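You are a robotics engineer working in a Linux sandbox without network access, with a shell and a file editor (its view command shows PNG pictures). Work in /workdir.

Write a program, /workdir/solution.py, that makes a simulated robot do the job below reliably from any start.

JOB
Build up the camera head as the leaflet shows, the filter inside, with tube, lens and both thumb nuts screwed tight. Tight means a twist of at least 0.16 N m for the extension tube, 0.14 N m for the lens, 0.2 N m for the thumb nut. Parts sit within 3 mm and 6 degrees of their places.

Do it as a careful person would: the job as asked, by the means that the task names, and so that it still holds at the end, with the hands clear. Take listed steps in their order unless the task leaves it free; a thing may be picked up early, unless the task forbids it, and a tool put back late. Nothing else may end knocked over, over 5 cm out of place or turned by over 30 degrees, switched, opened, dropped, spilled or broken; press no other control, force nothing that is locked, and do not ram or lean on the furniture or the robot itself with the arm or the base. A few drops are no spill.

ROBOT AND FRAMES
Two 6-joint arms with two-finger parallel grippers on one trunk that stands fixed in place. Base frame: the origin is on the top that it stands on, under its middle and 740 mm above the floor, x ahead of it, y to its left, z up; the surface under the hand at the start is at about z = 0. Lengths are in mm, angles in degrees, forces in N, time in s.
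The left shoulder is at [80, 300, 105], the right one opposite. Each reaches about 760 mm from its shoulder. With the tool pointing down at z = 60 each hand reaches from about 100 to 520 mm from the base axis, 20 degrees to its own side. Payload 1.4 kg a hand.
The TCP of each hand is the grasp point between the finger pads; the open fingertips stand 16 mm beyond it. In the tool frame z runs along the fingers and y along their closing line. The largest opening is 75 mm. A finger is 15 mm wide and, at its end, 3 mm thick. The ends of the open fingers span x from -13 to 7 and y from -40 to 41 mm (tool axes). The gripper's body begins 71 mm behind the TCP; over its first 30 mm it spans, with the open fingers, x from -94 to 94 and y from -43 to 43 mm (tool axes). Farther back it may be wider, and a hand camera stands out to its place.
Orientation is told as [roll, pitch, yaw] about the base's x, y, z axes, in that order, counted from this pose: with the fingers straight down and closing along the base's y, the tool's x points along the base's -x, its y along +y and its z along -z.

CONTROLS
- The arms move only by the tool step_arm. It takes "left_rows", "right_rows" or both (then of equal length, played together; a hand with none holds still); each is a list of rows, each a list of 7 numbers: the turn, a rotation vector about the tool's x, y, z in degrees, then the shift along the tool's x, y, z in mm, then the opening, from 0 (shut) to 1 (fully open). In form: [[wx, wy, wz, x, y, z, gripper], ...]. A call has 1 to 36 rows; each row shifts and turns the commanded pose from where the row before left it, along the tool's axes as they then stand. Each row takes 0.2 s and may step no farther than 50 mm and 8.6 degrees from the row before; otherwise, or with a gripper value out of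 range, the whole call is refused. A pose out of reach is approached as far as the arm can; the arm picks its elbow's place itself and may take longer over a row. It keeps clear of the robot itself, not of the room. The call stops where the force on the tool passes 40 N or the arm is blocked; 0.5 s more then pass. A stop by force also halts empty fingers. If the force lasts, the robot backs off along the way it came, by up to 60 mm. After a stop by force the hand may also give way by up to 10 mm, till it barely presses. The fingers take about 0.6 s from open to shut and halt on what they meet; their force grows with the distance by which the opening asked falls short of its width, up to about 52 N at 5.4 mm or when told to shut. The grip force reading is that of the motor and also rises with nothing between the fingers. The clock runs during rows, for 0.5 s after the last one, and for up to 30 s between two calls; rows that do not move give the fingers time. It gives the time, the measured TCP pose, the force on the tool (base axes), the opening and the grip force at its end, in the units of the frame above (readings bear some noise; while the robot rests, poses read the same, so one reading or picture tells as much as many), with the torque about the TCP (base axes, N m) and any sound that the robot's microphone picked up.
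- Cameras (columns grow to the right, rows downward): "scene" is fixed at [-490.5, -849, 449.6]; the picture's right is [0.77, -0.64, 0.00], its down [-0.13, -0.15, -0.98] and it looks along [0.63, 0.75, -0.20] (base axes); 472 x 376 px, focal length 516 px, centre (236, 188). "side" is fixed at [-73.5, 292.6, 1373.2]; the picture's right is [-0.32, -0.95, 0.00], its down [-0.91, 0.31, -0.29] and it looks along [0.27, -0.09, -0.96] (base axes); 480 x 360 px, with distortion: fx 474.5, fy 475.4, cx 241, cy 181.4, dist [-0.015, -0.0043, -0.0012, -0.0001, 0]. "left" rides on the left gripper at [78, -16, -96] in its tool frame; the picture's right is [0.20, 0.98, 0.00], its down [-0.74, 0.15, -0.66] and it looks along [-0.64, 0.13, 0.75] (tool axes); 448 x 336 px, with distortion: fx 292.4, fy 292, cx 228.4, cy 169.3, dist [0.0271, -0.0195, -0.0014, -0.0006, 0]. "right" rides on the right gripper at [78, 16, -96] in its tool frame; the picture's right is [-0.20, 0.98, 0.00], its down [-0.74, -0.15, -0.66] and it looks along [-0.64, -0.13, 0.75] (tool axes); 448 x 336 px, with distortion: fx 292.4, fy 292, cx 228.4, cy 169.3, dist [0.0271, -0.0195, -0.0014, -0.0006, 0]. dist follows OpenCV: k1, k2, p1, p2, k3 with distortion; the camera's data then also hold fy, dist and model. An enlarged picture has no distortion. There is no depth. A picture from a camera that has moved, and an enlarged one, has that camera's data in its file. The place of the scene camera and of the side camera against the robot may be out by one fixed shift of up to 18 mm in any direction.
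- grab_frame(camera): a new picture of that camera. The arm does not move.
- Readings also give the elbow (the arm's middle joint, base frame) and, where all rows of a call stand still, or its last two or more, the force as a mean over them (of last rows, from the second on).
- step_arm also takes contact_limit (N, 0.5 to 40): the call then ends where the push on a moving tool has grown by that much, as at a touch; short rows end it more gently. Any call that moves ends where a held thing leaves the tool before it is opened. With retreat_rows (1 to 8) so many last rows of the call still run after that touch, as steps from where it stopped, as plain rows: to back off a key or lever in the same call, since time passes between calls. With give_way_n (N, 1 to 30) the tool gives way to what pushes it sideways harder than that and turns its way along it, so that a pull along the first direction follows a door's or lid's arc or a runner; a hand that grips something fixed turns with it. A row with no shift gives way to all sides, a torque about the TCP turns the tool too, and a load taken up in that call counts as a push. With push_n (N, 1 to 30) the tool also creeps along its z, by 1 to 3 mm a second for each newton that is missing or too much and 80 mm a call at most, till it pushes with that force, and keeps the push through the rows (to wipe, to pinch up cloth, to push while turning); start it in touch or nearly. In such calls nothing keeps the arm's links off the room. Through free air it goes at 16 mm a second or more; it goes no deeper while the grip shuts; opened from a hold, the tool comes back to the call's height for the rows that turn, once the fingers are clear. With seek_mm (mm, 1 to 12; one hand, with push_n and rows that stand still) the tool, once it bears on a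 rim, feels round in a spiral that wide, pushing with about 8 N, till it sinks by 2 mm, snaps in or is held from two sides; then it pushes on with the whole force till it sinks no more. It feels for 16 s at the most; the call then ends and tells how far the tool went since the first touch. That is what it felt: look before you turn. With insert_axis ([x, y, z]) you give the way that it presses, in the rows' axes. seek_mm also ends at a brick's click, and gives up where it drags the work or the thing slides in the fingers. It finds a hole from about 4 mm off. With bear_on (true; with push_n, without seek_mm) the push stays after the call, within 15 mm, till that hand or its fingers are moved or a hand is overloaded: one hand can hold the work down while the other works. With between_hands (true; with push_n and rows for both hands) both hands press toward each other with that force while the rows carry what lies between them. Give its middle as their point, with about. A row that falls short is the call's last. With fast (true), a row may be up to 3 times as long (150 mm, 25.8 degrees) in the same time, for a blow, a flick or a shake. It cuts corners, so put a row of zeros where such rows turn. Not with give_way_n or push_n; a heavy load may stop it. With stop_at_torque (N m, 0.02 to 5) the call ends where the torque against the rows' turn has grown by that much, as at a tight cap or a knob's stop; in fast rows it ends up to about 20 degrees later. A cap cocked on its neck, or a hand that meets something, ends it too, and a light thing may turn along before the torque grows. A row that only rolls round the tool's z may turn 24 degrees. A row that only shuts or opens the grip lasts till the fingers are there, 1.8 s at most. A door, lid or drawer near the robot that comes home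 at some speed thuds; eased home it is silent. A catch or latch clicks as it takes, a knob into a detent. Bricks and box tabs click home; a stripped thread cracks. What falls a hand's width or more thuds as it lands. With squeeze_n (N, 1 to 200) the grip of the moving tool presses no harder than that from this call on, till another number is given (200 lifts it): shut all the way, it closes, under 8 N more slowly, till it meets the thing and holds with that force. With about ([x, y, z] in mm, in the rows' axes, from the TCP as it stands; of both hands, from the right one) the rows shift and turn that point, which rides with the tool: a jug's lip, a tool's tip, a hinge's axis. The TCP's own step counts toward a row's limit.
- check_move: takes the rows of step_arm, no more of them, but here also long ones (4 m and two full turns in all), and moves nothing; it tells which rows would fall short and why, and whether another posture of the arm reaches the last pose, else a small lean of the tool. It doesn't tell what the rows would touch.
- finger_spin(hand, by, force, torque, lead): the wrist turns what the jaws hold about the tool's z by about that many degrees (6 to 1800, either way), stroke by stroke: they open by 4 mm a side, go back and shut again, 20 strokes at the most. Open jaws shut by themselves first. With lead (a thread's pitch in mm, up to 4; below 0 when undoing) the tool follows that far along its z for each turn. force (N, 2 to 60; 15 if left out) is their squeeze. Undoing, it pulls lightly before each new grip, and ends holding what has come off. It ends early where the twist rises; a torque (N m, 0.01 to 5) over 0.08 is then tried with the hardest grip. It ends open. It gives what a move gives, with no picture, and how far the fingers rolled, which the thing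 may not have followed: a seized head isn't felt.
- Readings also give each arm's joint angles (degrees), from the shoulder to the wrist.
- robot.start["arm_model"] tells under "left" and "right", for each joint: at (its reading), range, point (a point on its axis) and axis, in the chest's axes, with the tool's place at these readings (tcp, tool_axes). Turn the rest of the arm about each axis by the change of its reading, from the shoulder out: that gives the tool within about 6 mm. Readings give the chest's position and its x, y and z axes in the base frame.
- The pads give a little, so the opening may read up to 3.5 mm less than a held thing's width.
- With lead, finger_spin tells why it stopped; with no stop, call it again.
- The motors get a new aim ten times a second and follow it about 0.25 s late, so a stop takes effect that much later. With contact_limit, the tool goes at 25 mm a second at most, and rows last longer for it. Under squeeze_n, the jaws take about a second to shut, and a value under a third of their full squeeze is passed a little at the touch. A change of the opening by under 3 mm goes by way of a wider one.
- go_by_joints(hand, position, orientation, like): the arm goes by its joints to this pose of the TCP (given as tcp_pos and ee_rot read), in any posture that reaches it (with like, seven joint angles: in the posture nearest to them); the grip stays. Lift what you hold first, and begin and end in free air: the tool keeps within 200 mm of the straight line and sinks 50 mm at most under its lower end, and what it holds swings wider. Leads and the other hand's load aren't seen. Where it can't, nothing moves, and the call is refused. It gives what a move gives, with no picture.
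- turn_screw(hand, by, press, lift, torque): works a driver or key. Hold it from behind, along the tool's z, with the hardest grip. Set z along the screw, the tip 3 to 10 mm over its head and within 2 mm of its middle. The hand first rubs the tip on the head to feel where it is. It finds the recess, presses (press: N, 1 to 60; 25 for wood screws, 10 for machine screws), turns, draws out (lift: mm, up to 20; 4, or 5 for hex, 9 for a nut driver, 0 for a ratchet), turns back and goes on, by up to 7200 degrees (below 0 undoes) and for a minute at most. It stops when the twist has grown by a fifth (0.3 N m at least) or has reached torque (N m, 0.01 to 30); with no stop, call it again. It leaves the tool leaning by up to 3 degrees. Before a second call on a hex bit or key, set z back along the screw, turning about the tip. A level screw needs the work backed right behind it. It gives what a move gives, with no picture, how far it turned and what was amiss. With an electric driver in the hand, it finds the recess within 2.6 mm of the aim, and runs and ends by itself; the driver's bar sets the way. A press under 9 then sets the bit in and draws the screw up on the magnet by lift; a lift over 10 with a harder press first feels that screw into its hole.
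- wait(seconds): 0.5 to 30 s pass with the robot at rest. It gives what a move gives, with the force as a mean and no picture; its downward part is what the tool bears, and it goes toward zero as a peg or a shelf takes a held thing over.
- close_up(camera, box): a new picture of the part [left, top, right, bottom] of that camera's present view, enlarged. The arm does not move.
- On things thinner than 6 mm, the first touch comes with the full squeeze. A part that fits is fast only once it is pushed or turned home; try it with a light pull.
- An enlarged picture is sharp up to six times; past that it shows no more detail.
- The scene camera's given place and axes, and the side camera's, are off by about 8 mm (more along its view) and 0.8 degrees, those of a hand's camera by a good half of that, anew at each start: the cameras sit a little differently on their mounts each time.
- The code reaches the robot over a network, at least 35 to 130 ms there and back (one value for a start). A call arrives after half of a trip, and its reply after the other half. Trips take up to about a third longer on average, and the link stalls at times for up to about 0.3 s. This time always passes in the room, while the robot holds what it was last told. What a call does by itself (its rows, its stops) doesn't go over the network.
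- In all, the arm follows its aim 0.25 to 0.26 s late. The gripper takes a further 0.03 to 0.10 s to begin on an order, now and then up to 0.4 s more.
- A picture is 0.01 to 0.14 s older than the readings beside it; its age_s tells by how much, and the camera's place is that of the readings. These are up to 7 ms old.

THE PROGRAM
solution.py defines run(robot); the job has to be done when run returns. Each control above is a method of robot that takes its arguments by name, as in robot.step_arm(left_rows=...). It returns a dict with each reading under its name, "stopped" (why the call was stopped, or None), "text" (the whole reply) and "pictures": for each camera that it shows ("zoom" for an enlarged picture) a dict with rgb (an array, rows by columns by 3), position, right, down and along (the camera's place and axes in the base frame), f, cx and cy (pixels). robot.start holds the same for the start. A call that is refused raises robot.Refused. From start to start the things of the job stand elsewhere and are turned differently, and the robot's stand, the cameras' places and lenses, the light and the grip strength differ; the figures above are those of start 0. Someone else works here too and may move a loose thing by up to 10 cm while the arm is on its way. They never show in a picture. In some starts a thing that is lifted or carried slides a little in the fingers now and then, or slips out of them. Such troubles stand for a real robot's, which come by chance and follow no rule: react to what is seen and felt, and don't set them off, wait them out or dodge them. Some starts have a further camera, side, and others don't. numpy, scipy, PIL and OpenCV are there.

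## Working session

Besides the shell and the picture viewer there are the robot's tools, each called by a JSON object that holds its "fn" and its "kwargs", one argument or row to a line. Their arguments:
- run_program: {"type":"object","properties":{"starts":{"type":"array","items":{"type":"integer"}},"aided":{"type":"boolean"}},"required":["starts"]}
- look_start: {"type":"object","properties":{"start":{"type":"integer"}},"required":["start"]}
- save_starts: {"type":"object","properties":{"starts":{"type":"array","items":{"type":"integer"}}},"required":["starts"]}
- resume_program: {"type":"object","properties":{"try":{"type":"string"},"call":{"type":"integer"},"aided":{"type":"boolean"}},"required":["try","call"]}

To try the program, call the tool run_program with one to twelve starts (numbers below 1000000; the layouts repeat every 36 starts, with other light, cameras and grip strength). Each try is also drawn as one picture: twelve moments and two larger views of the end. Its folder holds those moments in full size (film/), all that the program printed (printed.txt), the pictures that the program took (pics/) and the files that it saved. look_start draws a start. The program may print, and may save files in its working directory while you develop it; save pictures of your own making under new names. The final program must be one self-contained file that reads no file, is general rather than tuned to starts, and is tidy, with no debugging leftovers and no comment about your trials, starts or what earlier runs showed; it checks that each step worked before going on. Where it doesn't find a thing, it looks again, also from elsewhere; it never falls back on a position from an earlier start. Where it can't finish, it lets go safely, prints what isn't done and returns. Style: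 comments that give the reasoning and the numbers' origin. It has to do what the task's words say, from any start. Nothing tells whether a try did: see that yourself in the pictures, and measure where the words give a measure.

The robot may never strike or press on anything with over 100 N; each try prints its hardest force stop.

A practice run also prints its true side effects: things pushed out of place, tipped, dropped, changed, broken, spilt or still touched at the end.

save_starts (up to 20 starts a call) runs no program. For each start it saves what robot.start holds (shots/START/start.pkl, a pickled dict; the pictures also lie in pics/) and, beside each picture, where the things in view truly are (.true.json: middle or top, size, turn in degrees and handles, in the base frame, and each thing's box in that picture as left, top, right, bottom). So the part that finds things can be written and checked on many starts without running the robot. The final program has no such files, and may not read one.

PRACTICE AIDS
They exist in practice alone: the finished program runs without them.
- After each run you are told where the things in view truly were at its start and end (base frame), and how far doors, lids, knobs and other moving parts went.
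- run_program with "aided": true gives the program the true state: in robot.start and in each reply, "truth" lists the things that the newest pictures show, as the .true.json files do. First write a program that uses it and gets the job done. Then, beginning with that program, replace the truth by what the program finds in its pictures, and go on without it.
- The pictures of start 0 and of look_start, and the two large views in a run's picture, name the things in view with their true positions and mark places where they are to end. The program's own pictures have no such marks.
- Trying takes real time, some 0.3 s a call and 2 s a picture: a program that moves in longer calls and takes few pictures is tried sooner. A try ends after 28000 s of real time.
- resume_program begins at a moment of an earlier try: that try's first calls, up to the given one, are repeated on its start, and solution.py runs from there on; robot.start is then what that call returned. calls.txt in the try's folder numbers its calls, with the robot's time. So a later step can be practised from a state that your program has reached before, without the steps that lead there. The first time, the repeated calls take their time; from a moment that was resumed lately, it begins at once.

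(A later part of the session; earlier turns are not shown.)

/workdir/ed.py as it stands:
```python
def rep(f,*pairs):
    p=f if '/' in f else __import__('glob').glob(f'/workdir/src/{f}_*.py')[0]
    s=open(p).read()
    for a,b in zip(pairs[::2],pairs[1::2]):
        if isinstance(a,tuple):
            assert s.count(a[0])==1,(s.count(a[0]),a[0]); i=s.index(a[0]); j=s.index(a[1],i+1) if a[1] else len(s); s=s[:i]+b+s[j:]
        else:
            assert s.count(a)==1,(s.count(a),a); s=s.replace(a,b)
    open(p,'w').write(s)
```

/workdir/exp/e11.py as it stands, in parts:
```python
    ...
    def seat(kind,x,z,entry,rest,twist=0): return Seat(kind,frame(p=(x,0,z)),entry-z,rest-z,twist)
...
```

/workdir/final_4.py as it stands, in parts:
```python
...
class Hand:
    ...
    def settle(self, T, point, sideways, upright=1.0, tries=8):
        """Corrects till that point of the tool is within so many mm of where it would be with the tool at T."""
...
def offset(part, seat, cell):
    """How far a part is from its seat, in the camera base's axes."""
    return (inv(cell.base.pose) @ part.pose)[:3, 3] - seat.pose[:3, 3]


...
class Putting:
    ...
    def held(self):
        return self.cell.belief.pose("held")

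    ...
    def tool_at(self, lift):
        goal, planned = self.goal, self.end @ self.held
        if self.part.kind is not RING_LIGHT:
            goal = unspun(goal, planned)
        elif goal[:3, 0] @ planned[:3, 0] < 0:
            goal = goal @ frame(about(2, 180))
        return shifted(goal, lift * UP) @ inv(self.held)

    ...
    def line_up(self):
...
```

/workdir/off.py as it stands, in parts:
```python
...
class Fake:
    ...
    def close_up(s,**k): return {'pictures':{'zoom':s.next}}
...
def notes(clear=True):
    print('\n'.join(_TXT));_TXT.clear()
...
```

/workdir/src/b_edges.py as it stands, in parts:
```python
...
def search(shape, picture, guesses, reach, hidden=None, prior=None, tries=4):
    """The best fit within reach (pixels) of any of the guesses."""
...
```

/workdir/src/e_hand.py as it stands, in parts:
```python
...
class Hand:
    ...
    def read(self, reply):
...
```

View /workdir/v/b.png

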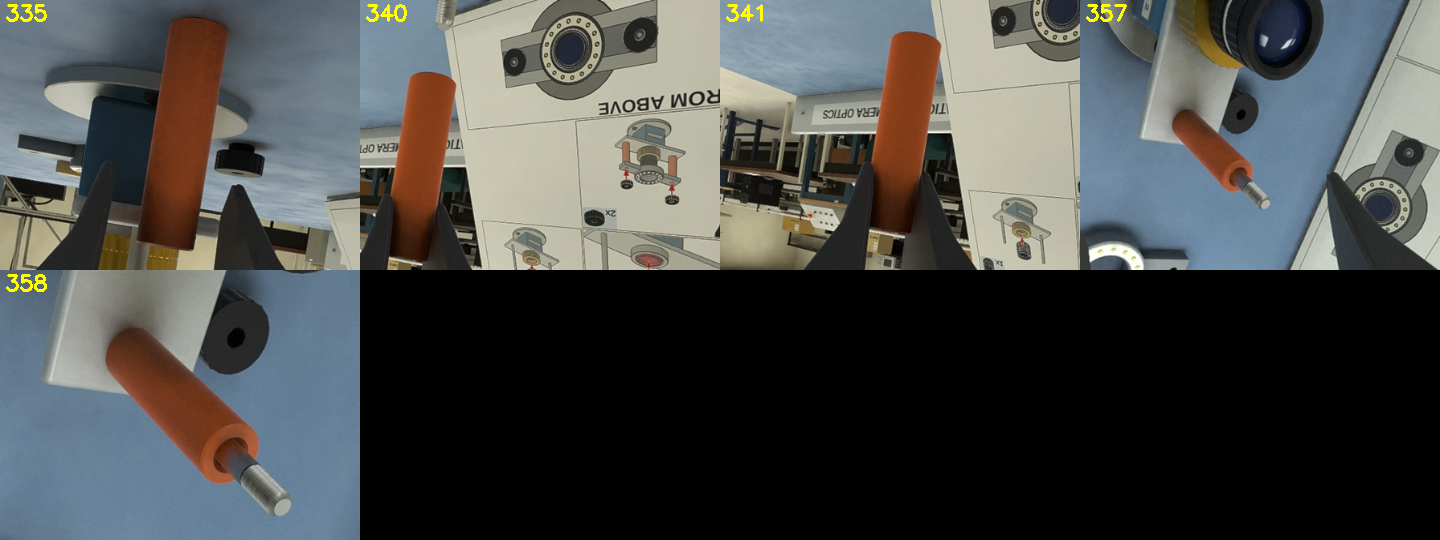

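```bash
cd /workdir; python3 - <<'E'
import glob,re,numpy as np
tot=0
for f in sorted(glob.glob('runs/0[3-4]*/notes.txt')):
    seq=[];L=open(f).read().split('\n')
    def flush(i):
        global tot
        if seq:
            tot+=1
            if any(np.linalg.norm(m)>4.5 for n,m in seq[3:]):
                plan=[l for l in L[:i] if ' PLAN ' in l][-1:]
                print(f[5:22],seq[0][0],[m.round(1).tolist() for n,m in seq],'\n    ',plan[0][:150] if plan else '', '|',L[i][:70])
    for i,l in enumerate(L):
        m=re.match(r'\[(\d+) .*settle \[(.*)\]',l)
        if m:
            n=int(m[1])
            if seq and n!=seq[-1][0]+1: flush(i);seq=[]
            seq.append((n,np.array(m[2].split(),float)))
        else: flush(i);seq=[]
print(tot)
E
```

```text
034_start530829/n 391 [[-3.6, -5.8, 1.7], [-4.2, -5.0, 0.6], [-3.8, -4.2, 0.2], [-0.8, -4.4, 0.4], [-5.0, -2.4, -1.5], [1.9, -3.9, 0.4], [-0.3, -2.1, 0.1], [-1.7, -2.9, 0.5]] 
     [387 822s] PLAN spacer left True lean 35.00 [ 19.  39.  69.  52.  60. -57.] [53. 29. 76. 39. 92.  4.] | [401 847s]    fit 401 left SPACER 0.87 163 at [515.4  98.7  -1.2] tilt
034_start530829/n 401 [[-1.5, -1.5, -1.5], [-1.0, -2.2, 0.4], [-0.8, -1.7, -0.5], [-1.3, -3.2, 3.1], [-1.9, -3.0, 0.4], [-2.0, -1.8, 0.1], [0.9, -2.9, 0.6], [-1.8, -1.2, -1.9]] 
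     [387 822s] PLAN spacer left True lean 35.00 [ 19.  39.  69.  52.  60. -57.] [53. 29. 76. 39. 92.  4.] | [413 869s]    fit 413 left BASE 1.00 12 at [382.3 -43.5  -3.1] tilt 1.
034_start905507/n 569 [[1.0, -0.6, -1.7], [-0.2, 1.0, 0.7], [1.4, -1.6, -0.3], [-0.5, 1.2, 0.1], [-1.0, 1.4, -0.6], [-0.6, 0.8, -0.0], [1.9, -2.5, 4.8], [-0.3, 1.0, -0.7]] 
     [563 1312s] PLAN thumb nut left True lean 20.00 [53. 52. 52. 53. 86. -4.] [ -3.  -2. 103.  59.  82. -19.] | [581 1345s]    fit 581 left BASE 0.89 58 at [360.9 259.2   0.6] tilt 0
036_start310045/n 596 [[2.6, -1.2, 5.4], [3.2, -2.7, 2.3], [0.4, 1.2, 1.5], [3.5, -2.4, 3.5], [0.1, 1.1, 1.1], [2.5, -1.7, 1.1], [1.0, 0.1, 1.4], [1.9, -2.3, 2.4]] 
     [589 1304s] PLAN thumb nut left True lean 25.00 [ 47.  50.  56.  49.  77. -32.] [45.  2. 99. 50. 88. -5.] | [609 1339s]    fit 609 left BASE 0.86 113 at [314.2   7.4   0.8] tilt 
037_start653571/n 340 [[-0.9, -4.5, -1.7], [-3.5, -1.4, -1.6], [-3.3, -1.2, -1.9], [-0.8, -2.6, 1.0], [-4.0, -0.0, -3.6], [-2.3, -0.6, -1.7], [-1.7, -1.4, -0.2], [-0.6, -1.5, 0.4]] 
     [336 712s] PLAN spacer left True lean 40.00 [ 33.  12. 114.  27.  63. -40.] [ 56.  29.  78.  37. 107.  19.] | [350 736s]    fit 350 left SPACER 0.79 160 at [360.9  27.3  -0.3] tilt
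039_start639117/n 399 [[-3.9, -4.7, -1.2], [-2.5, -4.8, -0.0], [-3.8, -3.8, -1.1], [-3.1, -3.8, -1.0], [-1.3, -2.5, -0.2], [-1.3, -2.4, -0.1], [-1.6, -1.8, -0.7], [-0.6, -1.4, 0.4]] 
     [395 844s] PLAN spacer left True lean 35.00 [ 29.  30.  87.  31. 105.  23.] [53. 29. 76. 39. 92.  4.] | [408 865s]    fit 408 left SPACER 0.85 163 at [515.1 100.3  -0.6] tilt
039_start639117/n 408 [[-1.8, -1.2, -1.3], [-1.4, -0.3, 0.2], [-0.9, -2.5, 0.7], [-1.8, -2.0, -0.5], [-0.4, -1.4, 0.7], [-3.3, -3.8, -1.1], [-3.5, -0.5, -2.6], [-2.4, -0.9, -2.0]] 
     [395 844s] PLAN spacer left True lean 35.00 [ 29.  30.  87.  31. 105.  23.] [53. 29. 76. 39. 92.  4.] | [421 886s]    fit 421 left BASE 0.87 24 at [379.1 -39.   -0.1] tilt 0.
039_start99076/no 458 [[0.5, -2.5, 2.7], [-1.1, -4.3, 2.9], [-0.4, -4.0, 2.9], [-0.7, -3.8, 2.6], [-0.4, -0.8, -0.2]] 
     [454 960s] PLAN spacer left True lean 25.00 [ 72.   2. 117.  47. 115.  77.] [55. 18. 88. 44. 93. 13.] | [464 980s]    fit 464 left SPACER 0.89 156 at [188.5  30.4  -0.3] tilt
041_start467362/n 307 [[0.3, 2.4, -0.6], [1.7, 1.8, 2.0], [-2.1, -1.1, -2.6], [2.7, 2.5, 3.1], [1.9, 1.8, 2.1], [0.6, 0.7, 1.5], [0.4, 0.8, 1.3], [0.1, 0.0, 1.0]] 
     [289 581s] PLAN lens right True lean 15.00 [ 54.   7. 116.  59. 106.  98.] [ 39.  23.  80.  62.  86. -21.] | [316 627s]    fit 316 right BASE 0.82 127 at [366.8 -47.2   0.8] tilt 
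2048
```

```bash
cd /workdir; cat > solution.py <<'E'
def run(robot):
    s=robot.start
    print({k:v for k,v in s.items() if k.startswith('left') or k in('clock','stopped')})
    print(s['text'][:600])
    robot.grab_frame(camera='left')
    robot.close_up(camera='left',box=[112,0,336,168])
E
```

```text
(no output)
```

{"fn": "resume_program", "kwargs": {
  "try": "049_start437961",
  "call": 348
}}

```text
start 437961: the program ran to its end; ended at 770 s after 2 calls; force stops 0; side effects: ch spacer1 is still touched; picture: runs/050_start437961/film.png
truly, at the start (base frame, mm): red filter middle [260.0, 115.0, 5.0], turned 122.0 degrees; ring light middle [363.0, -332.0, 8.0], turned 178.0 degrees; spacer middle [483.0, -105.0, 28.0], turned -137.0 degrees; spacer middle [373.0, -65.0, 28.0], turned 110.0 degrees; extension tube middle [178.0, -77.0, 9.0], turned 159.0 degrees; lens middle [255.0, -207.0, 19.0], turned -179.0 degrees; thumb nut middle [267.0, -119.0, 8.0], turned -174.0 degrees; thumb nut middle [428.0, -208.0, 8.0], turned 93.0 degrees; light rest middle [356.0, -418.0, 6.0], turned -114.0 degrees; optics board middle [370.0, 70.0, 11.0], turned -90.0 degrees; leaflet middle [632.0, -146.0, 133.0], turned -87.0 degrees; box of nitrile gloves middle [690.0, 380.0, 33.0], turned -86.0 degrees
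truly, at the end (base frame, mm): red filter middle [370.0, -150.0, 59.0], turned 19.0 degrees; ring light middle [363.0, -332.0, 8.0], turned 178.0 degrees; spacer middle [483.0, -105.0, 28.0], turned -137.0 degrees; spacer middle [371.0, -206.0, 153.0], turned 150.0 degrees; extension tube middle [370.0, -150.0, 65.0], turned 79.0 degrees; lens middle [370.0, -150.0, 88.0], turned -178.0 degrees; thumb nut middle [267.0, -119.0, 8.0], turned -174.0 degrees; thumb nut middle [428.0, -208.0, 8.0], turned 93.0 degrees; light rest middle [356.0, -418.0, 6.0], turned -114.0 degrees; leaflet middle [632.0, -146.0, 133.0], turned -87.0 degrees; optics board middle [370.0, 70.0, 11.0], turned -90.0 degrees
{'stopped': None, 'clock': 770.2, 'left_tcp_pos': [371.5, -203.1, 184.2], 'left_ee_rot': [2.2, -49.5, -54.0], 'left_force': [1.0, -0.5, -1.8], 'left_torque': [0.0, -0.02, -0.01], 'left_finger_gap': 13.8, 'left_grip_force': 22.4, 'left_joint angles': [59.8, 42.3, 0.0, 44.6, 43.9, 96.7, 3.8], 'left_elbow': [159.0, 129.1, 300.0], "left joints allow a turn about the tool's z of": [120.0, -110.0]}
clock: 770.2
left_tcp_pos: [371.5, -203.1, 184.2]
left_ee_rot: [2.2, -49.5, -54.0]
left_force: [1.0, -0.5, -1.8]
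left_torque: [0.0, -0.02, -0.01]
left_finger_gap: 13.8
left_grip_force: 22.4
left_joint angles: [59.8, 42.3, 0.0, 44.6, 43.9, 96.7, 3.8]
left_elbow: [159.0, 129.1, 300.0]
right_tcp_pos: [254.5, -344.5, 355.8]
right_ee_rot: [44.1, 7.6, -120.0]
right_force: [0.4, -1.4, 0.7]
right_torque: [-0.07, -0.02, 0.07]
right_finger_gap: 39.1
right_grip_force: 0.1
right_joint angles: [-30.3, -34.9, 0.0, 86.3, 84.3, 84.3, 95.0]
right_elbow: [-53.1, -233.9, 322.0]
left joints allow a turn about the
```

```bash
cd /workdir; cp final_4.py solution.py; ls runs/050*/pics | tail -5
```

```text
395_left.json
395_left.png
396_zoom.json
396_zoom.png
```

```bash
cd /workdir; cat src/f_see.py
```

```text
from e_hand import *  #DEV
from dataclasses import dataclass


# ----------------------------------------------------------------------------
# Looking with the hand cameras.
# ----------------------------------------------------------------------------
@dataclass(frozen=True, eq=False)
class Kind:
    name: str
    shape: Shape
    hues: tuple          # range of its colour's hue in degrees; None for black
    width: float         # between the jaws
    grip_height: float   # of the pads on it


# The pads sit so high that the fingertips clear whatever the part is put into or onto.
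RED_FILTER = Kind("filter", FILTER, (-30, 9), 24.5, 9.1)
EXTENSION_TUBE = Kind("extension tube", TUBE, (30, 66), 44, 12)
CAMERA_LENS = Kind("lens", LENS, None, 32.5, 24)
ORANGE_SPACER = Kind("spacer", SPACER, (7, 30), 15, 42)
RING_LIGHT = Kind("ring light", LIGHT, None, 57.5, 9)
THUMB_NUT = Kind("thumb nut", NUT, None, 25, 11)

# A hand camera's whole picture, from the robot's description. This only aims an enlarged one, which brings its own data.
FULL_SIZE, FULL_FOCAL, FULL_CENTRE = np.array([448, 336]), 292.0, np.array([228.0, 169.0])
MAP_STEP = 4.0   # the map is a grid on the bench, fine enough for the 15 mm of a spacer
MAP = np.stack(np.meshgrid(np.arange(-160, 840, MAP_STEP), np.arange(-760, 780, MAP_STEP)), axis=-1)
IN_REACH = (np.min([np.linalg.norm(MAP - foot[:2], axis=-1) for foot in FOOT.values()], axis=0) < 660) & (MAP[..., 0] > -80)
# Changes to the perch, for looking at the bench from elsewhere.
OTHER_PERCHES = np.array([(0, 0, 0, 0, 0, 0), (12, 22, -18, 2, 0, -40), (-12, 8, -12, -8, 0, -150)])


def room_on_map(things, height):
    """How far each point of the map is from these things, at that height."""
    return np.min([thing.distance(np.insert(MAP, 2, height, axis=-1)) for thing in things], axis=0)


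class Clutter:
    """The shape of unknown things on a patch of the map, taken to be a little higher than a box of gloves."""
    corners = np.array([(*MAP[0, 0], 0), (*MAP[-1, -1], 75)])

    def __init__(self, patch):
        self.room = cv2.distanceTransform((~patch).astype(np.uint8), cv2.DIST_L2, 3).clip(0, 99) * MAP_STEP

    def clear_round(self, place):
        """Where a part is found there is room to grip it; what was taken for clutter may have been glare."""
        self.room = np.maximum(self.room, 55 - np.linalg.norm(MAP - place[:2], axis=-1))

    def distance(self, points):
        nearest = points.clip(*self.corners)
        columns, rows, _ = ((nearest - self.corners[0]) / MAP_STEP).round().astype(int).T
        return np.hypot(self.room[rows, columns], points[:, 2] - nearest[:, 2])


class View(Picture):
    """A picture of a hand's camera, enlarged to some points with a border (mm) round them."""

    def __init__(self, hand, points=None, border=0.0):
        self.hand, self.q, self.belief = hand, hand.q, hand.belief
        self.gripper, self.arms = gripper_shape(hand.gap), hand.bodies()[:2] + hand.other.bodies()
        middle = half = FULL_SIZE / 2
        if points is not None:
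            seen = apply(inv(self.camera), points)
            pixels = np.clip(seen[:, :2] / np.maximum(seen[:, 2:], 20) * FULL_FOCAL + FULL_CENTRE, 0, FULL_SIZE)
            extent = np.ptp(pixels, axis=0) + 2 * border * FULL_FOCAL / max(seen[:, 2].mean(), 20)
            half = half * np.clip((extent / FULL_SIZE).max(), 1 / 6, 1)
            middle = np.clip((pixels.min(0) + pixels.max(0)) / 2, half, FULL_SIZE - half)
        box = np.r_[middle - half, middle + half].round().astype(int).tolist()
        super().__init__(hand.cell.call("close_up", camera=hand.name, box=box)["pictures"]["zoom"])

    @property
    def camera(self):
        return self.belief.camera(self.hand.name, self.q)

    def screens(self, ignore):
        """All that can stand in the way of a view, but for the things to ignore."""
        own = Thing(self.gripper, self.belief.tool(self.hand.name, self.q))
        return [own] + self.arms + [thing for thing in self.hand.cell.things if thing not in ignore]

    def hider(self, thing):
        camera = self.camera
        screens = [(other.shape, inv(other.pose) @ camera) for other in self.screens([thing])]
        return lambda points: np.any([shape.hides(apply(T, points), T[:3, 3], 0.6) for shape, T in screens], axis=0)

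    def silhouette(self, things, grow=0):
        mask, to_camera = np.zeros(self.rgb.shape[:2], np.uint8), inv(self.camera)
        for thing in things:
            for piece in thing.shape.pieces:
                points = apply(to_camera @ thing.pose, piece)
                if points[:, 2].min() < 20:   # partly behind the camera: keep what is in front
                    points = np.linspace(points[:, None], points, 12).reshape(-1, 3)
                    points = points[points[:, 2] > 20]
                if len(points):
                    cv2.fillConvexPoly(mask, cv2.convexHull(self.project(points).round().astype(np.int32)), 1)
        return cv2.dilate(mask, np.ones((2 * grow + 1,) * 2, np.uint8)) > 0

    def blind(self, ignore=()):
        """Where the known things, but for those to ignore, cover the picture."""
        return self.silhouette(self.screens(ignore), 3)

    def measure(self, thing, doubt, poses=None, tries=3, level=False, slide=0):
        """Fits a thing that lies within doubt (mm) of its pose, or of one of those given.

        With level, it keeps its height and tilt. Across the view it may be farther off by slide (mm).
        """
        to_camera, guesses, prior = inv(self.camera), [], None
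        for pose in to_camera @ np.array([thing.pose] if poses is None else poses):
            middle = apply(pose, thing.shape.middle)
            distance = np.linalg.norm(middle)
            step = 5 * distance / (thing.shape.reach * self.f)   # share of the distance that makes 5 pixels of size
            n = 0 if level else min(int(doubt / distance / step + 0.5), 3)
            guesses += [shifted(pose, middle * step * k) for k in range(-n, n + 1)]
        if level:
            axes = np.kron(np.eye(2), to_camera[:3, :3])
            prior = to_camera @ thing.pose, axes @ np.diag(np.array([0.1, 0.1, 100, 100, 100, 0.5]) ** -2) @ axes.T
        reach = min((doubt + slide) * self.f / distance, 170)
        return search(thing.shape, self, guesses, reach, self.hider(thing), prior, tries)

    @cached_property
    def blueness(self):
        return (self.smooth[..., 2] - self.smooth[..., 0]) / (self.smooth.sum(axis=2) + 30)

    @cached_property
    def bench(self):
        """Where the blue bench top shows."""
        blue = self.blueness > max(0.5 * np.percentile(self.blueness, 90), 0.05)
        return cv2.morphologyEx(blue.astype(np.uint8), cv2.MORPH_OPEN, np.ones((7, 7), np.uint8)) > 0   # not blue print

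    def coloured(self, kind):
        """Where the picture has the colour of that kind of part."""
        hue, saturation, value = np.moveaxis(cv2.cvtColor(self.smooth / 255, cv2.COLOR_RGB2HSV), -1, 0)
        if kind.hues is None:
            return value < 0.55 * np.percentile(value[self.bench] if self.bench.any() else value, 70)
        return (wrap(hue) > kind.hues[0]) & (wrap(hue) < kind.hues[1]) & (saturation > 0.36) & (value > 0.08)

    def on_map(self, mask, height, blind):
        """A mask laid on the level plane at that height: 1 in it, -1 outside, 0 where blind or out of view."""
        points = apply(inv(self.camera), np.insert(MAP, 2, height, axis=-1).reshape(-1, 3))
        pixels = self.project(points).clip(-99, 999).reshape(MAP.shape).astype(np.float32)
        return cv2.remap(np.where(blind, 0, 2 * mask - 1).astype(np.float32), pixels, None, cv2.INTER_LINEAR)


def peaks(score, count, apart):
    """The highest places of a map, at least apart (mm) from each other, as (score, row, column)."""
    score, found = score.astype(np.float32), []
    for _ in range(count):
        _, best, _, at = cv2.minMaxLoc(score)
        found.append((best, *at[::-1]))
        cv2.circle(score, at, int(apart / MAP_STEP), -9, -1)
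    return found


def likely_poses(covered, shape, height, yaws, count, area=IN_REACH):
    """Level poses at which the shape's cut at that height covers the bench and leaves it bare all round."""
    n = int((shape.reach + 14) / MAP_STEP)
    grid = np.insert(np.stack(np.meshgrid(*[np.arange(-n, n + 1) * MAP_STEP] * 2), axis=-1), 2, height, axis=-1)
    scores = []
    for yaw in yaws:
        distance = shape.distance(grid @ about(2, yaw))
        inside, border = distance < 0, (distance > 2) & (distance < 14)
        scores.append(cv2.filter2D(covered, -1, inside / inside.sum() - border / border.sum(), borderType=cv2.BORDER_CONSTANT))
    scores = np.array(scores)
    return [(score, frame(about(2, yaws[scores[:, row, column].argmax()]), (*MAP[row, column], 0)))
            for score, row, column in peaks(np.where(area, scores.max(axis=0), -9), count, 30)]


def hidden_share(things, points, eyes):
    """For one eye or each of many, the share of the points that lie behind any of the things."""
    pairs = np.array(np.broadcast_arrays(points, eyes[..., None, :]))
    hidden = [thing.shape.hides(*apply(inv(thing.pose), pairs.reshape(2, -1, 3))) for thing in things]
    return np.any(hidden, axis=0).reshape(pairs.shape[1:-1]).mean(axis=-1)


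def find_view(hand, points, cost, distances, ignore=(), room=25):
    """The posture of least cost from which the hand's camera sees the points, or None.

    cost(q, way) is given the postures and the directions from the points to the camera.
    """
    mount, target = hand.belief.pose((hand.name, "mount")), np.mean(points, axis=0)
    sight = mount[:3, :3] @ unit([0, -0.25, 1])   # above the fingers in the picture
    pitch, nod, roll, distance = np.array(list(product(range(-10, 111, 12), range(-45, 46, 15), range(-105, 106, 15), distances))).T
    R = about(2, heading(target - FOOT[hand.name])) @ about(1, -pitch) @ about(0, nod) @ about(2, roll) @ TOOL_DOWN
    q = hand.postures(frame(R, target - R @ mount[:3, 3] - distance[:, None] * (R @ sight)))
    usable = (hand.margin(q) > 6) & (q[:, 1] > -50) & (q[:, 2] > 35) & (q[:, 2] < 150)
    if not usable.any():
        return None
    q, way, distance = q[usable], -(R @ sight)[usable], distance[usable]
    screens = [thing for thing in hand.cell.things + hand.other.bodies() if thing not in ignore]
    hidden = hidden_share(screens, points, target + distance[:, None] * way)
    order = np.argsort(cost(q, way) + 8 * hidden + 0.002 * distance + 0.003 * abs(q - hand.q).sum(axis=1))
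    q = q[order[hidden[order] < 0.7]]
    for first in range(0, len(q), 30):
        free = hand.clearance(q[first:first + 30], WIDEST) > room
        if free.any():
            return q[first + free.argmax()]
    return None


def elevation(way):
    return np.degrees(np.arcsin(way[..., 2]))


def sight_fingers(hand):
    """Learns how the camera sits on the hand from the open fingers."""
    def predict():
        return inv(hand.belief.pose((hand.name, "mount")))

    for offset in OTHER_PERCHES:
        hand.travel(PERCH + offset)
        view = View(hand)
        expected, slopes = hand.belief.slopes(predict)
        prior = expected, inv(4 * slopes @ hand.belief.covariance @ slopes.T)
        fit = search(view.gripper, view, [shifted(expected, z * UP) for z in range(-12, 13, 4)], 45, prior=prior)
        if fit.score > 0.55 and hand.belief.learn(predict, fit):
            return
    raise Missing(f"the {hand.name} fingers do not show in their camera")


def is_base(fit):
    """The base matches some four fifths of its edges; print and clutter match up to about half."""
    return fit.score > 0.66 and fit.count > 60


def spot_base(view):
    """The best fit of the camera base anywhere in a view, however it is turned."""
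    to_camera = inv(view.camera)
    places = np.insert(MAP[::25, ::25][IN_REACH[::25, ::25]], 2, 0, axis=-1)   # 100 mm apart
    places = places[view.contains(view.project(apply(to_camera, places + PLATE_TOP * UP)), 20)]
    found = matches(BASE, view, [to_camera @ frame(about(2, yaw), place) for place in places for yaw in range(0, 180, 5)], 70)
    return view.measure(Thing(BASE, frame()), 30, [view.camera @ pose for pose in found[:10]] or None, tries=8)


def sight_base(hand, doubt=4.0):
    """Learns where the hand is from the camera base, as far as it is in view."""
    base = hand.cell.base
    view = View(hand, apply(base.pose, BASE.corners), doubt + 2)
    poses = [base.pose @ frame(about(2, 3 * k)) for k in range(-int(doubt / 15), int(doubt / 15) + 1)]
    fit = view.measure(base, doubt, poses)
    learnt = is_base(fit) and hand.belief.learn(lambda: inv(view.camera) @ hand.belief.pose("base"), fit)
    hand.cell.refresh()
    return learnt


class Survey:
    """Finds the things on the bench."""

    def __init__(self, cell):
        self.cell, self.views = cell, []
        self.close_looks = []   # the places that were looked at closely, each with the way to the camera

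    def sweep(self, offset):
        """New pictures of the whole bench, from a posture near the perch. Shut fingers hide least."""
        self.views = []
        self.cell.park()
        for hand in self.cell.hands:
            hand.opening = SHUT
            for swing in (-35, 0, 35, 70):
                hand.travel(np.r_[swing, PERCH[1:]] + offset)
                self.views.append(View(hand))
            hand.opening = WIDEST
            hand.park()

    def things_of(self, *shapes):
        return [thing for thing in self.cell.things if thing.shape in shapes]

    def find_base(self):
        cell = self.cell
        for offset in OTHER_PERCHES:
            self.sweep(offset)
            fit, view = max(((spot_base(view), view) for view in self.views), key=lambda item: item[0].merit)
            if is_base(fit):
                seen = view.camera @ fit.pose
                upright = frame(about(2, heading(seen[:3, 0])), apply(seen, BASE.middle) * (1, 1, 0))
                cell.belief.restart("base", upright, [0.01, 0.01, 10, 40, 40, 0.01])
                cell.base = Thing(BASE, cell.belief.pose("base"))
                cell.things.append(cell.base)
                return
        raise Missing("the camera base is nowhere to be seen")

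    def calibrate(self, hand, count=7):
        """Looks at the base with the wrist in postures that differ as much as they can."""
        done, points = [hand.q], apply(self.cell.base.pose, [(x, 0, 70) for x in (-60, -30, 0, 30, 60)])

        def cost(q, way):
            unlike = np.linalg.norm((q[:, None] - done) * (1.2, 1.5, 1.2, 1, 1, 0.4), axis=-1).min(axis=1)
            return -0.03 * unlike + 0.05 * np.maximum(40 - elevation(way), 0)

        good = 0
        while good < count and len(done) <= 2 * count:
            q = find_view(hand, points, cost, (220, 300, 400, 500), [self.cell.base], room=30)
            if q is None:
                break
            hand.travel(q)
            done.append(q)
            good += sight_base(hand, 45 / (1 + good))
        hand.park()
        if good < 3:
            raise Trouble(f"the {hand.name} camera gets too few clear views of the base")

    def covered(self, height, ignore=()):
        """Over the map at that height, from 1 where all pictures show something unknown to -1 where all show the bench."""
        maps = np.array([view.on_map(~view.bench, height, view.silhouette(view.screens(ignore), 2)) for view in self.views])
        return maps.sum(axis=0) / (abs(maps).sum(axis=0) + 0.3)

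    def find_outlined(self, shape, height, yaws, kind=None, area=IN_REACH):
        """Finds a large thing by the patch of bench that it covers, and checks it by its edges."""
        covered = self.covered(height, self.things_of(BOARD, REST) if kind else [])
        best, best_merit = None, 0 if kind else 4   # a part gets a closer look afterwards
        for _, pose in likely_poses(covered, shape, height, yaws, 4, area):
            thing, fits = Thing(shape, pose, kind), []
            counts = [len(outline(shape, inv(v.camera) @ pose, v, v.hider(thing))[0]) for v in self.views]
            for view in [self.views[i] for i in np.argsort(counts)[::-1][:3] if counts[i] > 20]:
                fits.append(view.measure(thing, 14, level=kind is None, slide=height))
                if fits[-1].score > 0.6 and fits[-1] is max(fits, key=lambda fit: fit.merit):
                    thing.pose = view.camera @ fits[-1].pose
            merit = sum(fit.merit - 0.05 * fit.count for fit in fits)
            if merit > best_merit:
                best, best_merit = thing, merit
        return best

    def map_bench(self):
        """Finds what else stands on the bench. The tall leaflet, which faces the robot from behind the base, matters most."""
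        by_the_base = np.linalg.norm(MAP - self.cell.base.middle[:2], axis=-1) < 380
        for number, offset in enumerate(OTHER_PERCHES):
            if number:
                self.sweep(offset)
            leaflet = self.find_outlined(LEAFLET, 4, range(-160, -20, 3), area=by_the_base)
            if leaflet:
                self.cell.things.append(leaflet)
                break
        for shape in (BOARD, REST):
            thing = self.find_outlined(shape, 5, range(0, 180, 5))
            if thing:
                self.cell.things.append(thing)
        # Whatever else shows both low and high over more than a part's breadth stays out of bounds, with 20 mm to spare.
        bulky = ((self.covered(0) > 0.3) & (self.covered(50) > 0.3)).astype(np.uint8)
        bulky = cv2.dilate(cv2.erode(bulky, None, iterations=int(36 / MAP_STEP)), None, iterations=int(56 / MAP_STEP))
        self.cell.unmapped = Thing(Clutter((bulky > 0) & ~by_the_base & (MAP[..., 0] > 120)), frame())

    def likely_places(self, kind):
        """Where the pictures show a patch like that kind of part: on the bench, then on the base's plate."""
        if kind is RING_LIGHT:
            rough = self.find_outlined(LIGHT, 9, range(0, 180, 5), RING_LIGHT)
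            return [np.r_[rough.middle[:2], LIGHT.middle[2]]] if rough else []
        bare = np.array([view.on_map(view.bench, 0, False) for view in self.views]).max(axis=0) > 0.5
        bench = cv2.morphologyEx(bare.astype(np.uint8), cv2.MORPH_CLOSE, np.ones((61, 61), np.uint8)) * IN_REACH
        plate = (room_on_map([self.cell.base], PLATE_TOP - 2) < 0) & (room_on_map([self.cell.base], PLATE_TOP + 9) > 7)
        size, places = max(kind.width / 3, 6) / MAP_STEP, []
        for area, floor, under, count in ((bench, 0, BOARD, 4), (plate, PLATE_TOP, BASE, 1)):
            height, ignore = floor + kind.shape.middle[2], self.things_of(under)
            maps = np.array([view.on_map(view.coloured(kind), height, view.blind(ignore)) for view in self.views])
            share = maps.clip(0, 1).sum(axis=0) / (abs(maps).sum(axis=0) + 0.5)
            score = area * (cv2.GaussianBlur(share, (0, 0), size) - 1.3 * cv2.GaussianBlur(share, (0, 0), 10))
            places += [np.r_[MAP[row, column], height] for value, row, column in peaks(score, count, 32) if value > 0.05]
        return places

    def places_on_head(self, kind):
        """On top of what is built so far, where a part that slips from the fingers may come to rest."""
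        built = [thing for thing in self.things_of(TUBE, LENS, LIGHT) if thing.on_base is not None]
        top = max([MOUNT_TOP] + [apply(thing.on_base, thing.shape.corners)[:, 2].max() for thing in built])
        along = (0, -45, 45) if any(thing.kind is RING_LIGHT for thing in built) else (0,)   # the light's arms
        return [apply(self.cell.base.pose, (x, 0, top + kind.shape.middle[2])) for x in along]

    def hidden_places(self):
        """Patches of bench that would hold a small part and that no picture shows, those near the base first."""
        maps = [view.on_map(view.bench, 8, view.blind(self.things_of(BOARD, REST))) for view in self.views]
        hidden = (abs(np.array(maps)).max(axis=0) < 0.5) & (room_on_map(self.cell.things, 20) > 12) & IN_REACH
        share = cv2.GaussianBlur(hidden.astype(np.float32), (0, 0), 8 / MAP_STEP)
        score = np.where(share > 0.4, share - np.linalg.norm(MAP - self.cell.base.middle[:2], axis=-1) / 300, -9)
        return [np.r_[MAP[row, column], 8] for value, row, column in peaks(score, 6, 70) if value > -9]

    def approach(self, place, part=None):
        """Brings a hand's camera to where it sees a place closely, from another side than before, and gives that hand."""
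        def cost(_, way):
            before = sum(way @ other > 0.85 for seen, other in self.close_looks if np.linalg.norm(seen - place) < 30)
            return abs(elevation(way) - 52) / 15 + before

        points = place + np.array(list(product((-12, 12), (-12, 12), (-3, 8))))
        for hand in sorted(self.cell.hands, key=lambda hand: np.linalg.norm(place - FOOT[hand.name])):
            hand.other.park()
            q = find_view(hand, points, cost, (220, 280, 350), [part, *self.things_of(BOARD, REST)])
            if q is not None:
                hand.opening = WIDEST
                hand.travel(q)
                if self.cell.base.distance(place) < 40:   # here a part's place against the base counts most
                    sight_base(hand)
                self.close_looks.append((place, unit(hand.belief.camera(hand.name, q)[:3, 3] - place)))
                return hand
        return None

    def look_about(self):
        """Takes ever more pictures, and yields whenever there are new ones; with the number of the sweep."""
        for number, offset in enumerate(OTHER_PERCHES):
            if number or not self.views:
                self.sweep(offset)
            yield number
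            for place in self.hidden_places():
                hand = self.approach(place)
                note('BEHIND', place, hand and hand.name)  #DEV
                if hand:
                    self.views.append(View(hand))
                    yield number

    def find(self, kind):
        """One more loose part of that kind. Each place that the pictures suggest is looked at closely, once a sweep."""
        checked = [[] for _ in OTHER_PERCHES]
        for number in self.look_about():
            for place in self.likely_places(kind) + (self.places_on_head(kind) if number else []):
                if all(np.linalg.norm(place - other) > 20 for other in checked[number]):
                    checked[number].append(place)
                    hand = self.approach(place)
                    note('CHECK', kind.name, place, hand and hand.name)  #DEV
                    part = hand and recognise(hand, kind, place)
                    if part:
                        self.cell.things.append(part)
                        self.cell.unmapped.shape.clear_round(part.middle)
                        return part
        return None

    def confirm(self, part):
        """Whether a part is still about where it was last seen."""
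        hand = self.approach(part.middle, part)
        return hand is not None and sight_part(hand, part, 12, either_way=abs(part.pose[2, 2]) < 0.5)


def resting(kind, R, place, floor=0.0):
    """The pose of a part that is turned by R, has its middle over a place and touches that floor."""
    return frame(R, np.r_[(place - R @ kind.shape.middle)[:2], floor - (kind.shape.corners @ R[2]).min()])


def resting_poses(kind, place, propped):
    """The ways a part can lie at a place, in groups: upright, leaning, upside down, on its side; if propped, in between."""
    if kind is RING_LIGHT:
        tips = [[about(axis, tilt), about(axis, -tilt)] for axis in (0, 1) for tilt in (22, 40)] if propped else [
            [about(1, tilt) for tilt in tilts] for tilts in ([0], [-10, 10], [180])]
        groups = [[about(2, a) @ tip for a in range(0, 180, 5) for tip in group] for group in tips]
    else:
        tilts = [(tilt, 15) for tilt in (35, 53, 71, 112, 135, 158)] if propped else [(0, 360), (16, 45), (180, 360), (90, 12)]
        groups = [[about(2, a) @ about(0, tilt) for a in range(0, 360, step)] for tilt, step in tilts]
    return [[resting(kind, R, place, place[2] - kind.shape.middle[2] + 2) for R in group] for group in groups]


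def end_for_end(thing):
    return thing.pose @ turned_about(frame(), about(0, 180), thing.shape.middle)


def convincing(view, kind, fit):
    """Whether a fit has that kind's edges and colour."""
    thing = Thing(kind.shape, view.camera @ fit.pose, kind)
    patch = view.silhouette([thing]) & ~view.silhouette(view.screens(view.hand.cell.things))
    colour = ~view.bench if kind is RING_LIGHT else view.coloured(kind)
    return fit.score > 0.5 and fit.count > 30 and patch.any() and colour[patch].mean() > 0.35


def unmistakable(view, kind, fit):
    """Among many attitudes, one that is half hidden or seen end on can match the edges of other things."""
    in_full_view = fit.count > 0.85 * len(outline(kind.shape, fit.pose, view)[0])
    return fit.score > 0.66 and in_full_view and 15 < angle_between(fit.pose[:3, 2], fit.pose[:3, 3]) < 165


def recognise(hand, kind, place, spread=30):
    """The part of that kind that the hand's camera shows near a place, however it lies."""
    cell, view = hand.cell, View(hand, [place], spread + kind.shape.reach)
    parts = [thing for thing in cell.things if thing.kind]
    supports = parts + [thing for thing in cell.things if thing.shape in (BASE, BOARD, REST)]

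    def best_of(kind, propped=False):
        found = [(0, None)]
        for poses in resting_poses(kind, place, propped):
            fit = view.measure(Thing(kind.shape, frame(p=place)), 3, poses, slide=spread + 15)
            thing = Thing(kind.shape, view.camera @ fit.pose, kind)
            corners = apply(thing.pose, kind.shape.corners)
            afloat = abs(min([corners[:, 2].min()] + [other.distance(corners).min() for other in supports]))
            taken = any(other.distance(thing.middle) < (3 if other.kind else 0) for other in [cell.base] + parts)
            clear = unmistakable(view, kind, fit) if propped else fit.score > 0.6
            if afloat < 9 and clear and not taken and convincing(view, kind, fit):
                # The wrong way up, a part can explain nearly as many edges, but it then floats or sinks in.
                found.append((fit.merit * (1 - afloat / 30), thing))
        return max(found, key=lambda item: item[0])

    merit, thing = best_of(kind)
    if merit < 10:
        merit, thing = best_of(kind, propped=True)
    # The lens's glass is as large and nearly as dark as a nut, so the two have to compete.
    if merit < 10 or kind is THUMB_NUT and best_of(CAMERA_LENS)[0] > merit or not sight_part(hand, thing, 6):
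        return None
    # A spacer's ends are alike. The one that points up, or else to the arm, is the easier to have on top.
    if kind is ORANGE_SPACER and thing.pose[:3, 2] @ (2 * UP + unit(FOOT[hand.name] - thing.middle)) < 0:
        thing.pose = end_for_end(thing)
    return thing


def sight_part(hand, thing, doubt, either_way=False):
    """Measures a loose part anew; False if it is not within doubt (mm) of where it was.

    With either_way, its ends may have been mixed up: from the side, they fit within a fifth of each other.
    """
    view = View(hand, apply(thing.pose, thing.shape.corners), doubt + 2)
    fit = view.measure(thing, doubt)
    if either_way:
        other = view.measure(thing, doubt, [end_for_end(thing)])
        fit = other if other.merit > 1.3 * max(fit.merit, 0) else fit
    if not convincing(view, thing.kind, fit):
        return False
    thing.pose = view.camera @ fit.pose
    return True
```

```bash
cd /workdir; python3 - <<'E'
import glob,re,numpy as np
out={}
for f in sorted(glob.glob('runs/0[3-4]*/notes.txt')):
    tw=[];strokes=[]
    for l in open(f):
        m=re.search(r'\] TIGHTEN (\S+) (\S+)',l)
        if m: tw.append(float(m[2]))
        m=re.search(r'\] STROKE (\S+) (\S+)',l)
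        if m: strokes.append(float(m[2]))
        if 'STROKES' in l: tw=[];strokes=[]
        m=re.search(r'CHECKPOINT done (\d)',l)
        if m and tw and len(strokes)>2:
            out.setdefault(m[1],[]).append((max(tw),max(tw)-np.median(strokes[:-1]),np.median(strokes[:-1])));tw=[]
for k,v in sorted(out.items()):
    v=np.array(v);print(k,len(v),'peak',np.percentile(v[:,0],[0,50,100]).round(2),'over running',np.percentile(v[:,1],[0,5,50,100]).round(2),'running',np.percentile(v[:,2],[0,50,100]).round(2))
E
```

```text
1 72 peak [0.45 0.68 0.92] over running [0.37 0.45 0.61 0.82] running [0.04 0.07 0.11]
2 72 peak [0.43 0.75 0.97] over running [0.34 0.48 0.68 0.88] running [0.04 0.08 0.11]
6 71 peak [0.48 0.54 0.69] over running [0.42 0.44 0.48 0.64] running [0.03 0.06 0.08]
7 71 peak [0.48 0.53 0.69] over running [0.42 0.43 0.47 0.63] running [0.02 0.06 0.08]
```

```bash
cd /workdir; python3 - <<'E'
from ed import rep
rep('h',
'''            self.hand.settle(self.tool_at(self.seat.entry + 2.5), self.held[:3, 3], 0.4)
''',
'''            try:
                self.hand.settle(self.tool_at(self.seat.entry + 2.5), self.held[:3, 3], 0.4)
            except Trouble:
                x, y, z = offset(self.part, self.seat, self.cell)
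                if np.hypot(x, y) < 3 and z < self.seat.entry - 3:   # it has sunk onto its stud already, which holds it
                    return
                raise
''',
'''    def line_up(self):
''','''    def line_up(self):
        """Holds the part just over its rim or stud, and corrects till it is seen there."""
''')
E
python3 build.py; grep -n "DEV\|note(\|checkpoint" solution.py; diff solution.py final_4.py; python3 -c "import solution"; cp solution.py final_5.py; cp -r src bak_src_11; python3 - <<'E'
import random,os
random.seed(20241224);used={int(r.split('start')[1]) for r in os.listdir('/workdir/runs') if 'start' in r}
c=[s for s in random.sample(range(1000,1000000),40) if s not in used][:36]
print(c[:12],[s%36 for s in c[:12]]);print(c[12:24],[s%36 for s in c[12:24]]);print(c[24:],[s%36 for s in c[24:]])
E
```

```text
2119 lines
1783d1782
<         """Holds the part just over its rim or stud, and corrects till it is seen there."""
1785,1791c1784
<             try:
<                 self.hand.settle(self.tool_at(self.seat.entry + 2.5), self.held[:3, 3], 0.4)
<             except Trouble:
<                 x, y, z = offset(self.part, self.seat, self.cell)
<                 if np.hypot(x, y) < 3 and z < self.seat.entry - 3:   # it has sunk onto its stud already, which holds it
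<                     return
<                 raise
---
>             self.hand.settle(self.tool_at(self.seat.entry + 2.5), self.held[:3, 3], 0.4)
[823086, 658433, 977789, 575863, 229081, 904115, 803720, 751412, 632414, 401927, 346448, 781500] [18, 29, 29, 7, 13, 11, 20, 20, 2, 23, 20, 12]
[257690, 132113, 478608, 530306, 873089, 888810, 698106, 825658, 150389, 462469, 356460, 848056] [2, 29, 24, 26, 17, 6, 30, 34, 17, 13, 24, 4]
[634137, 21520, 104602, 176960, 481131, 685757, 594872, 887154, 810932, 211789, 222039, 590916] [33, 28, 22, 20, 27, 29, 8, 6, 32, 1, 27, 12]
```

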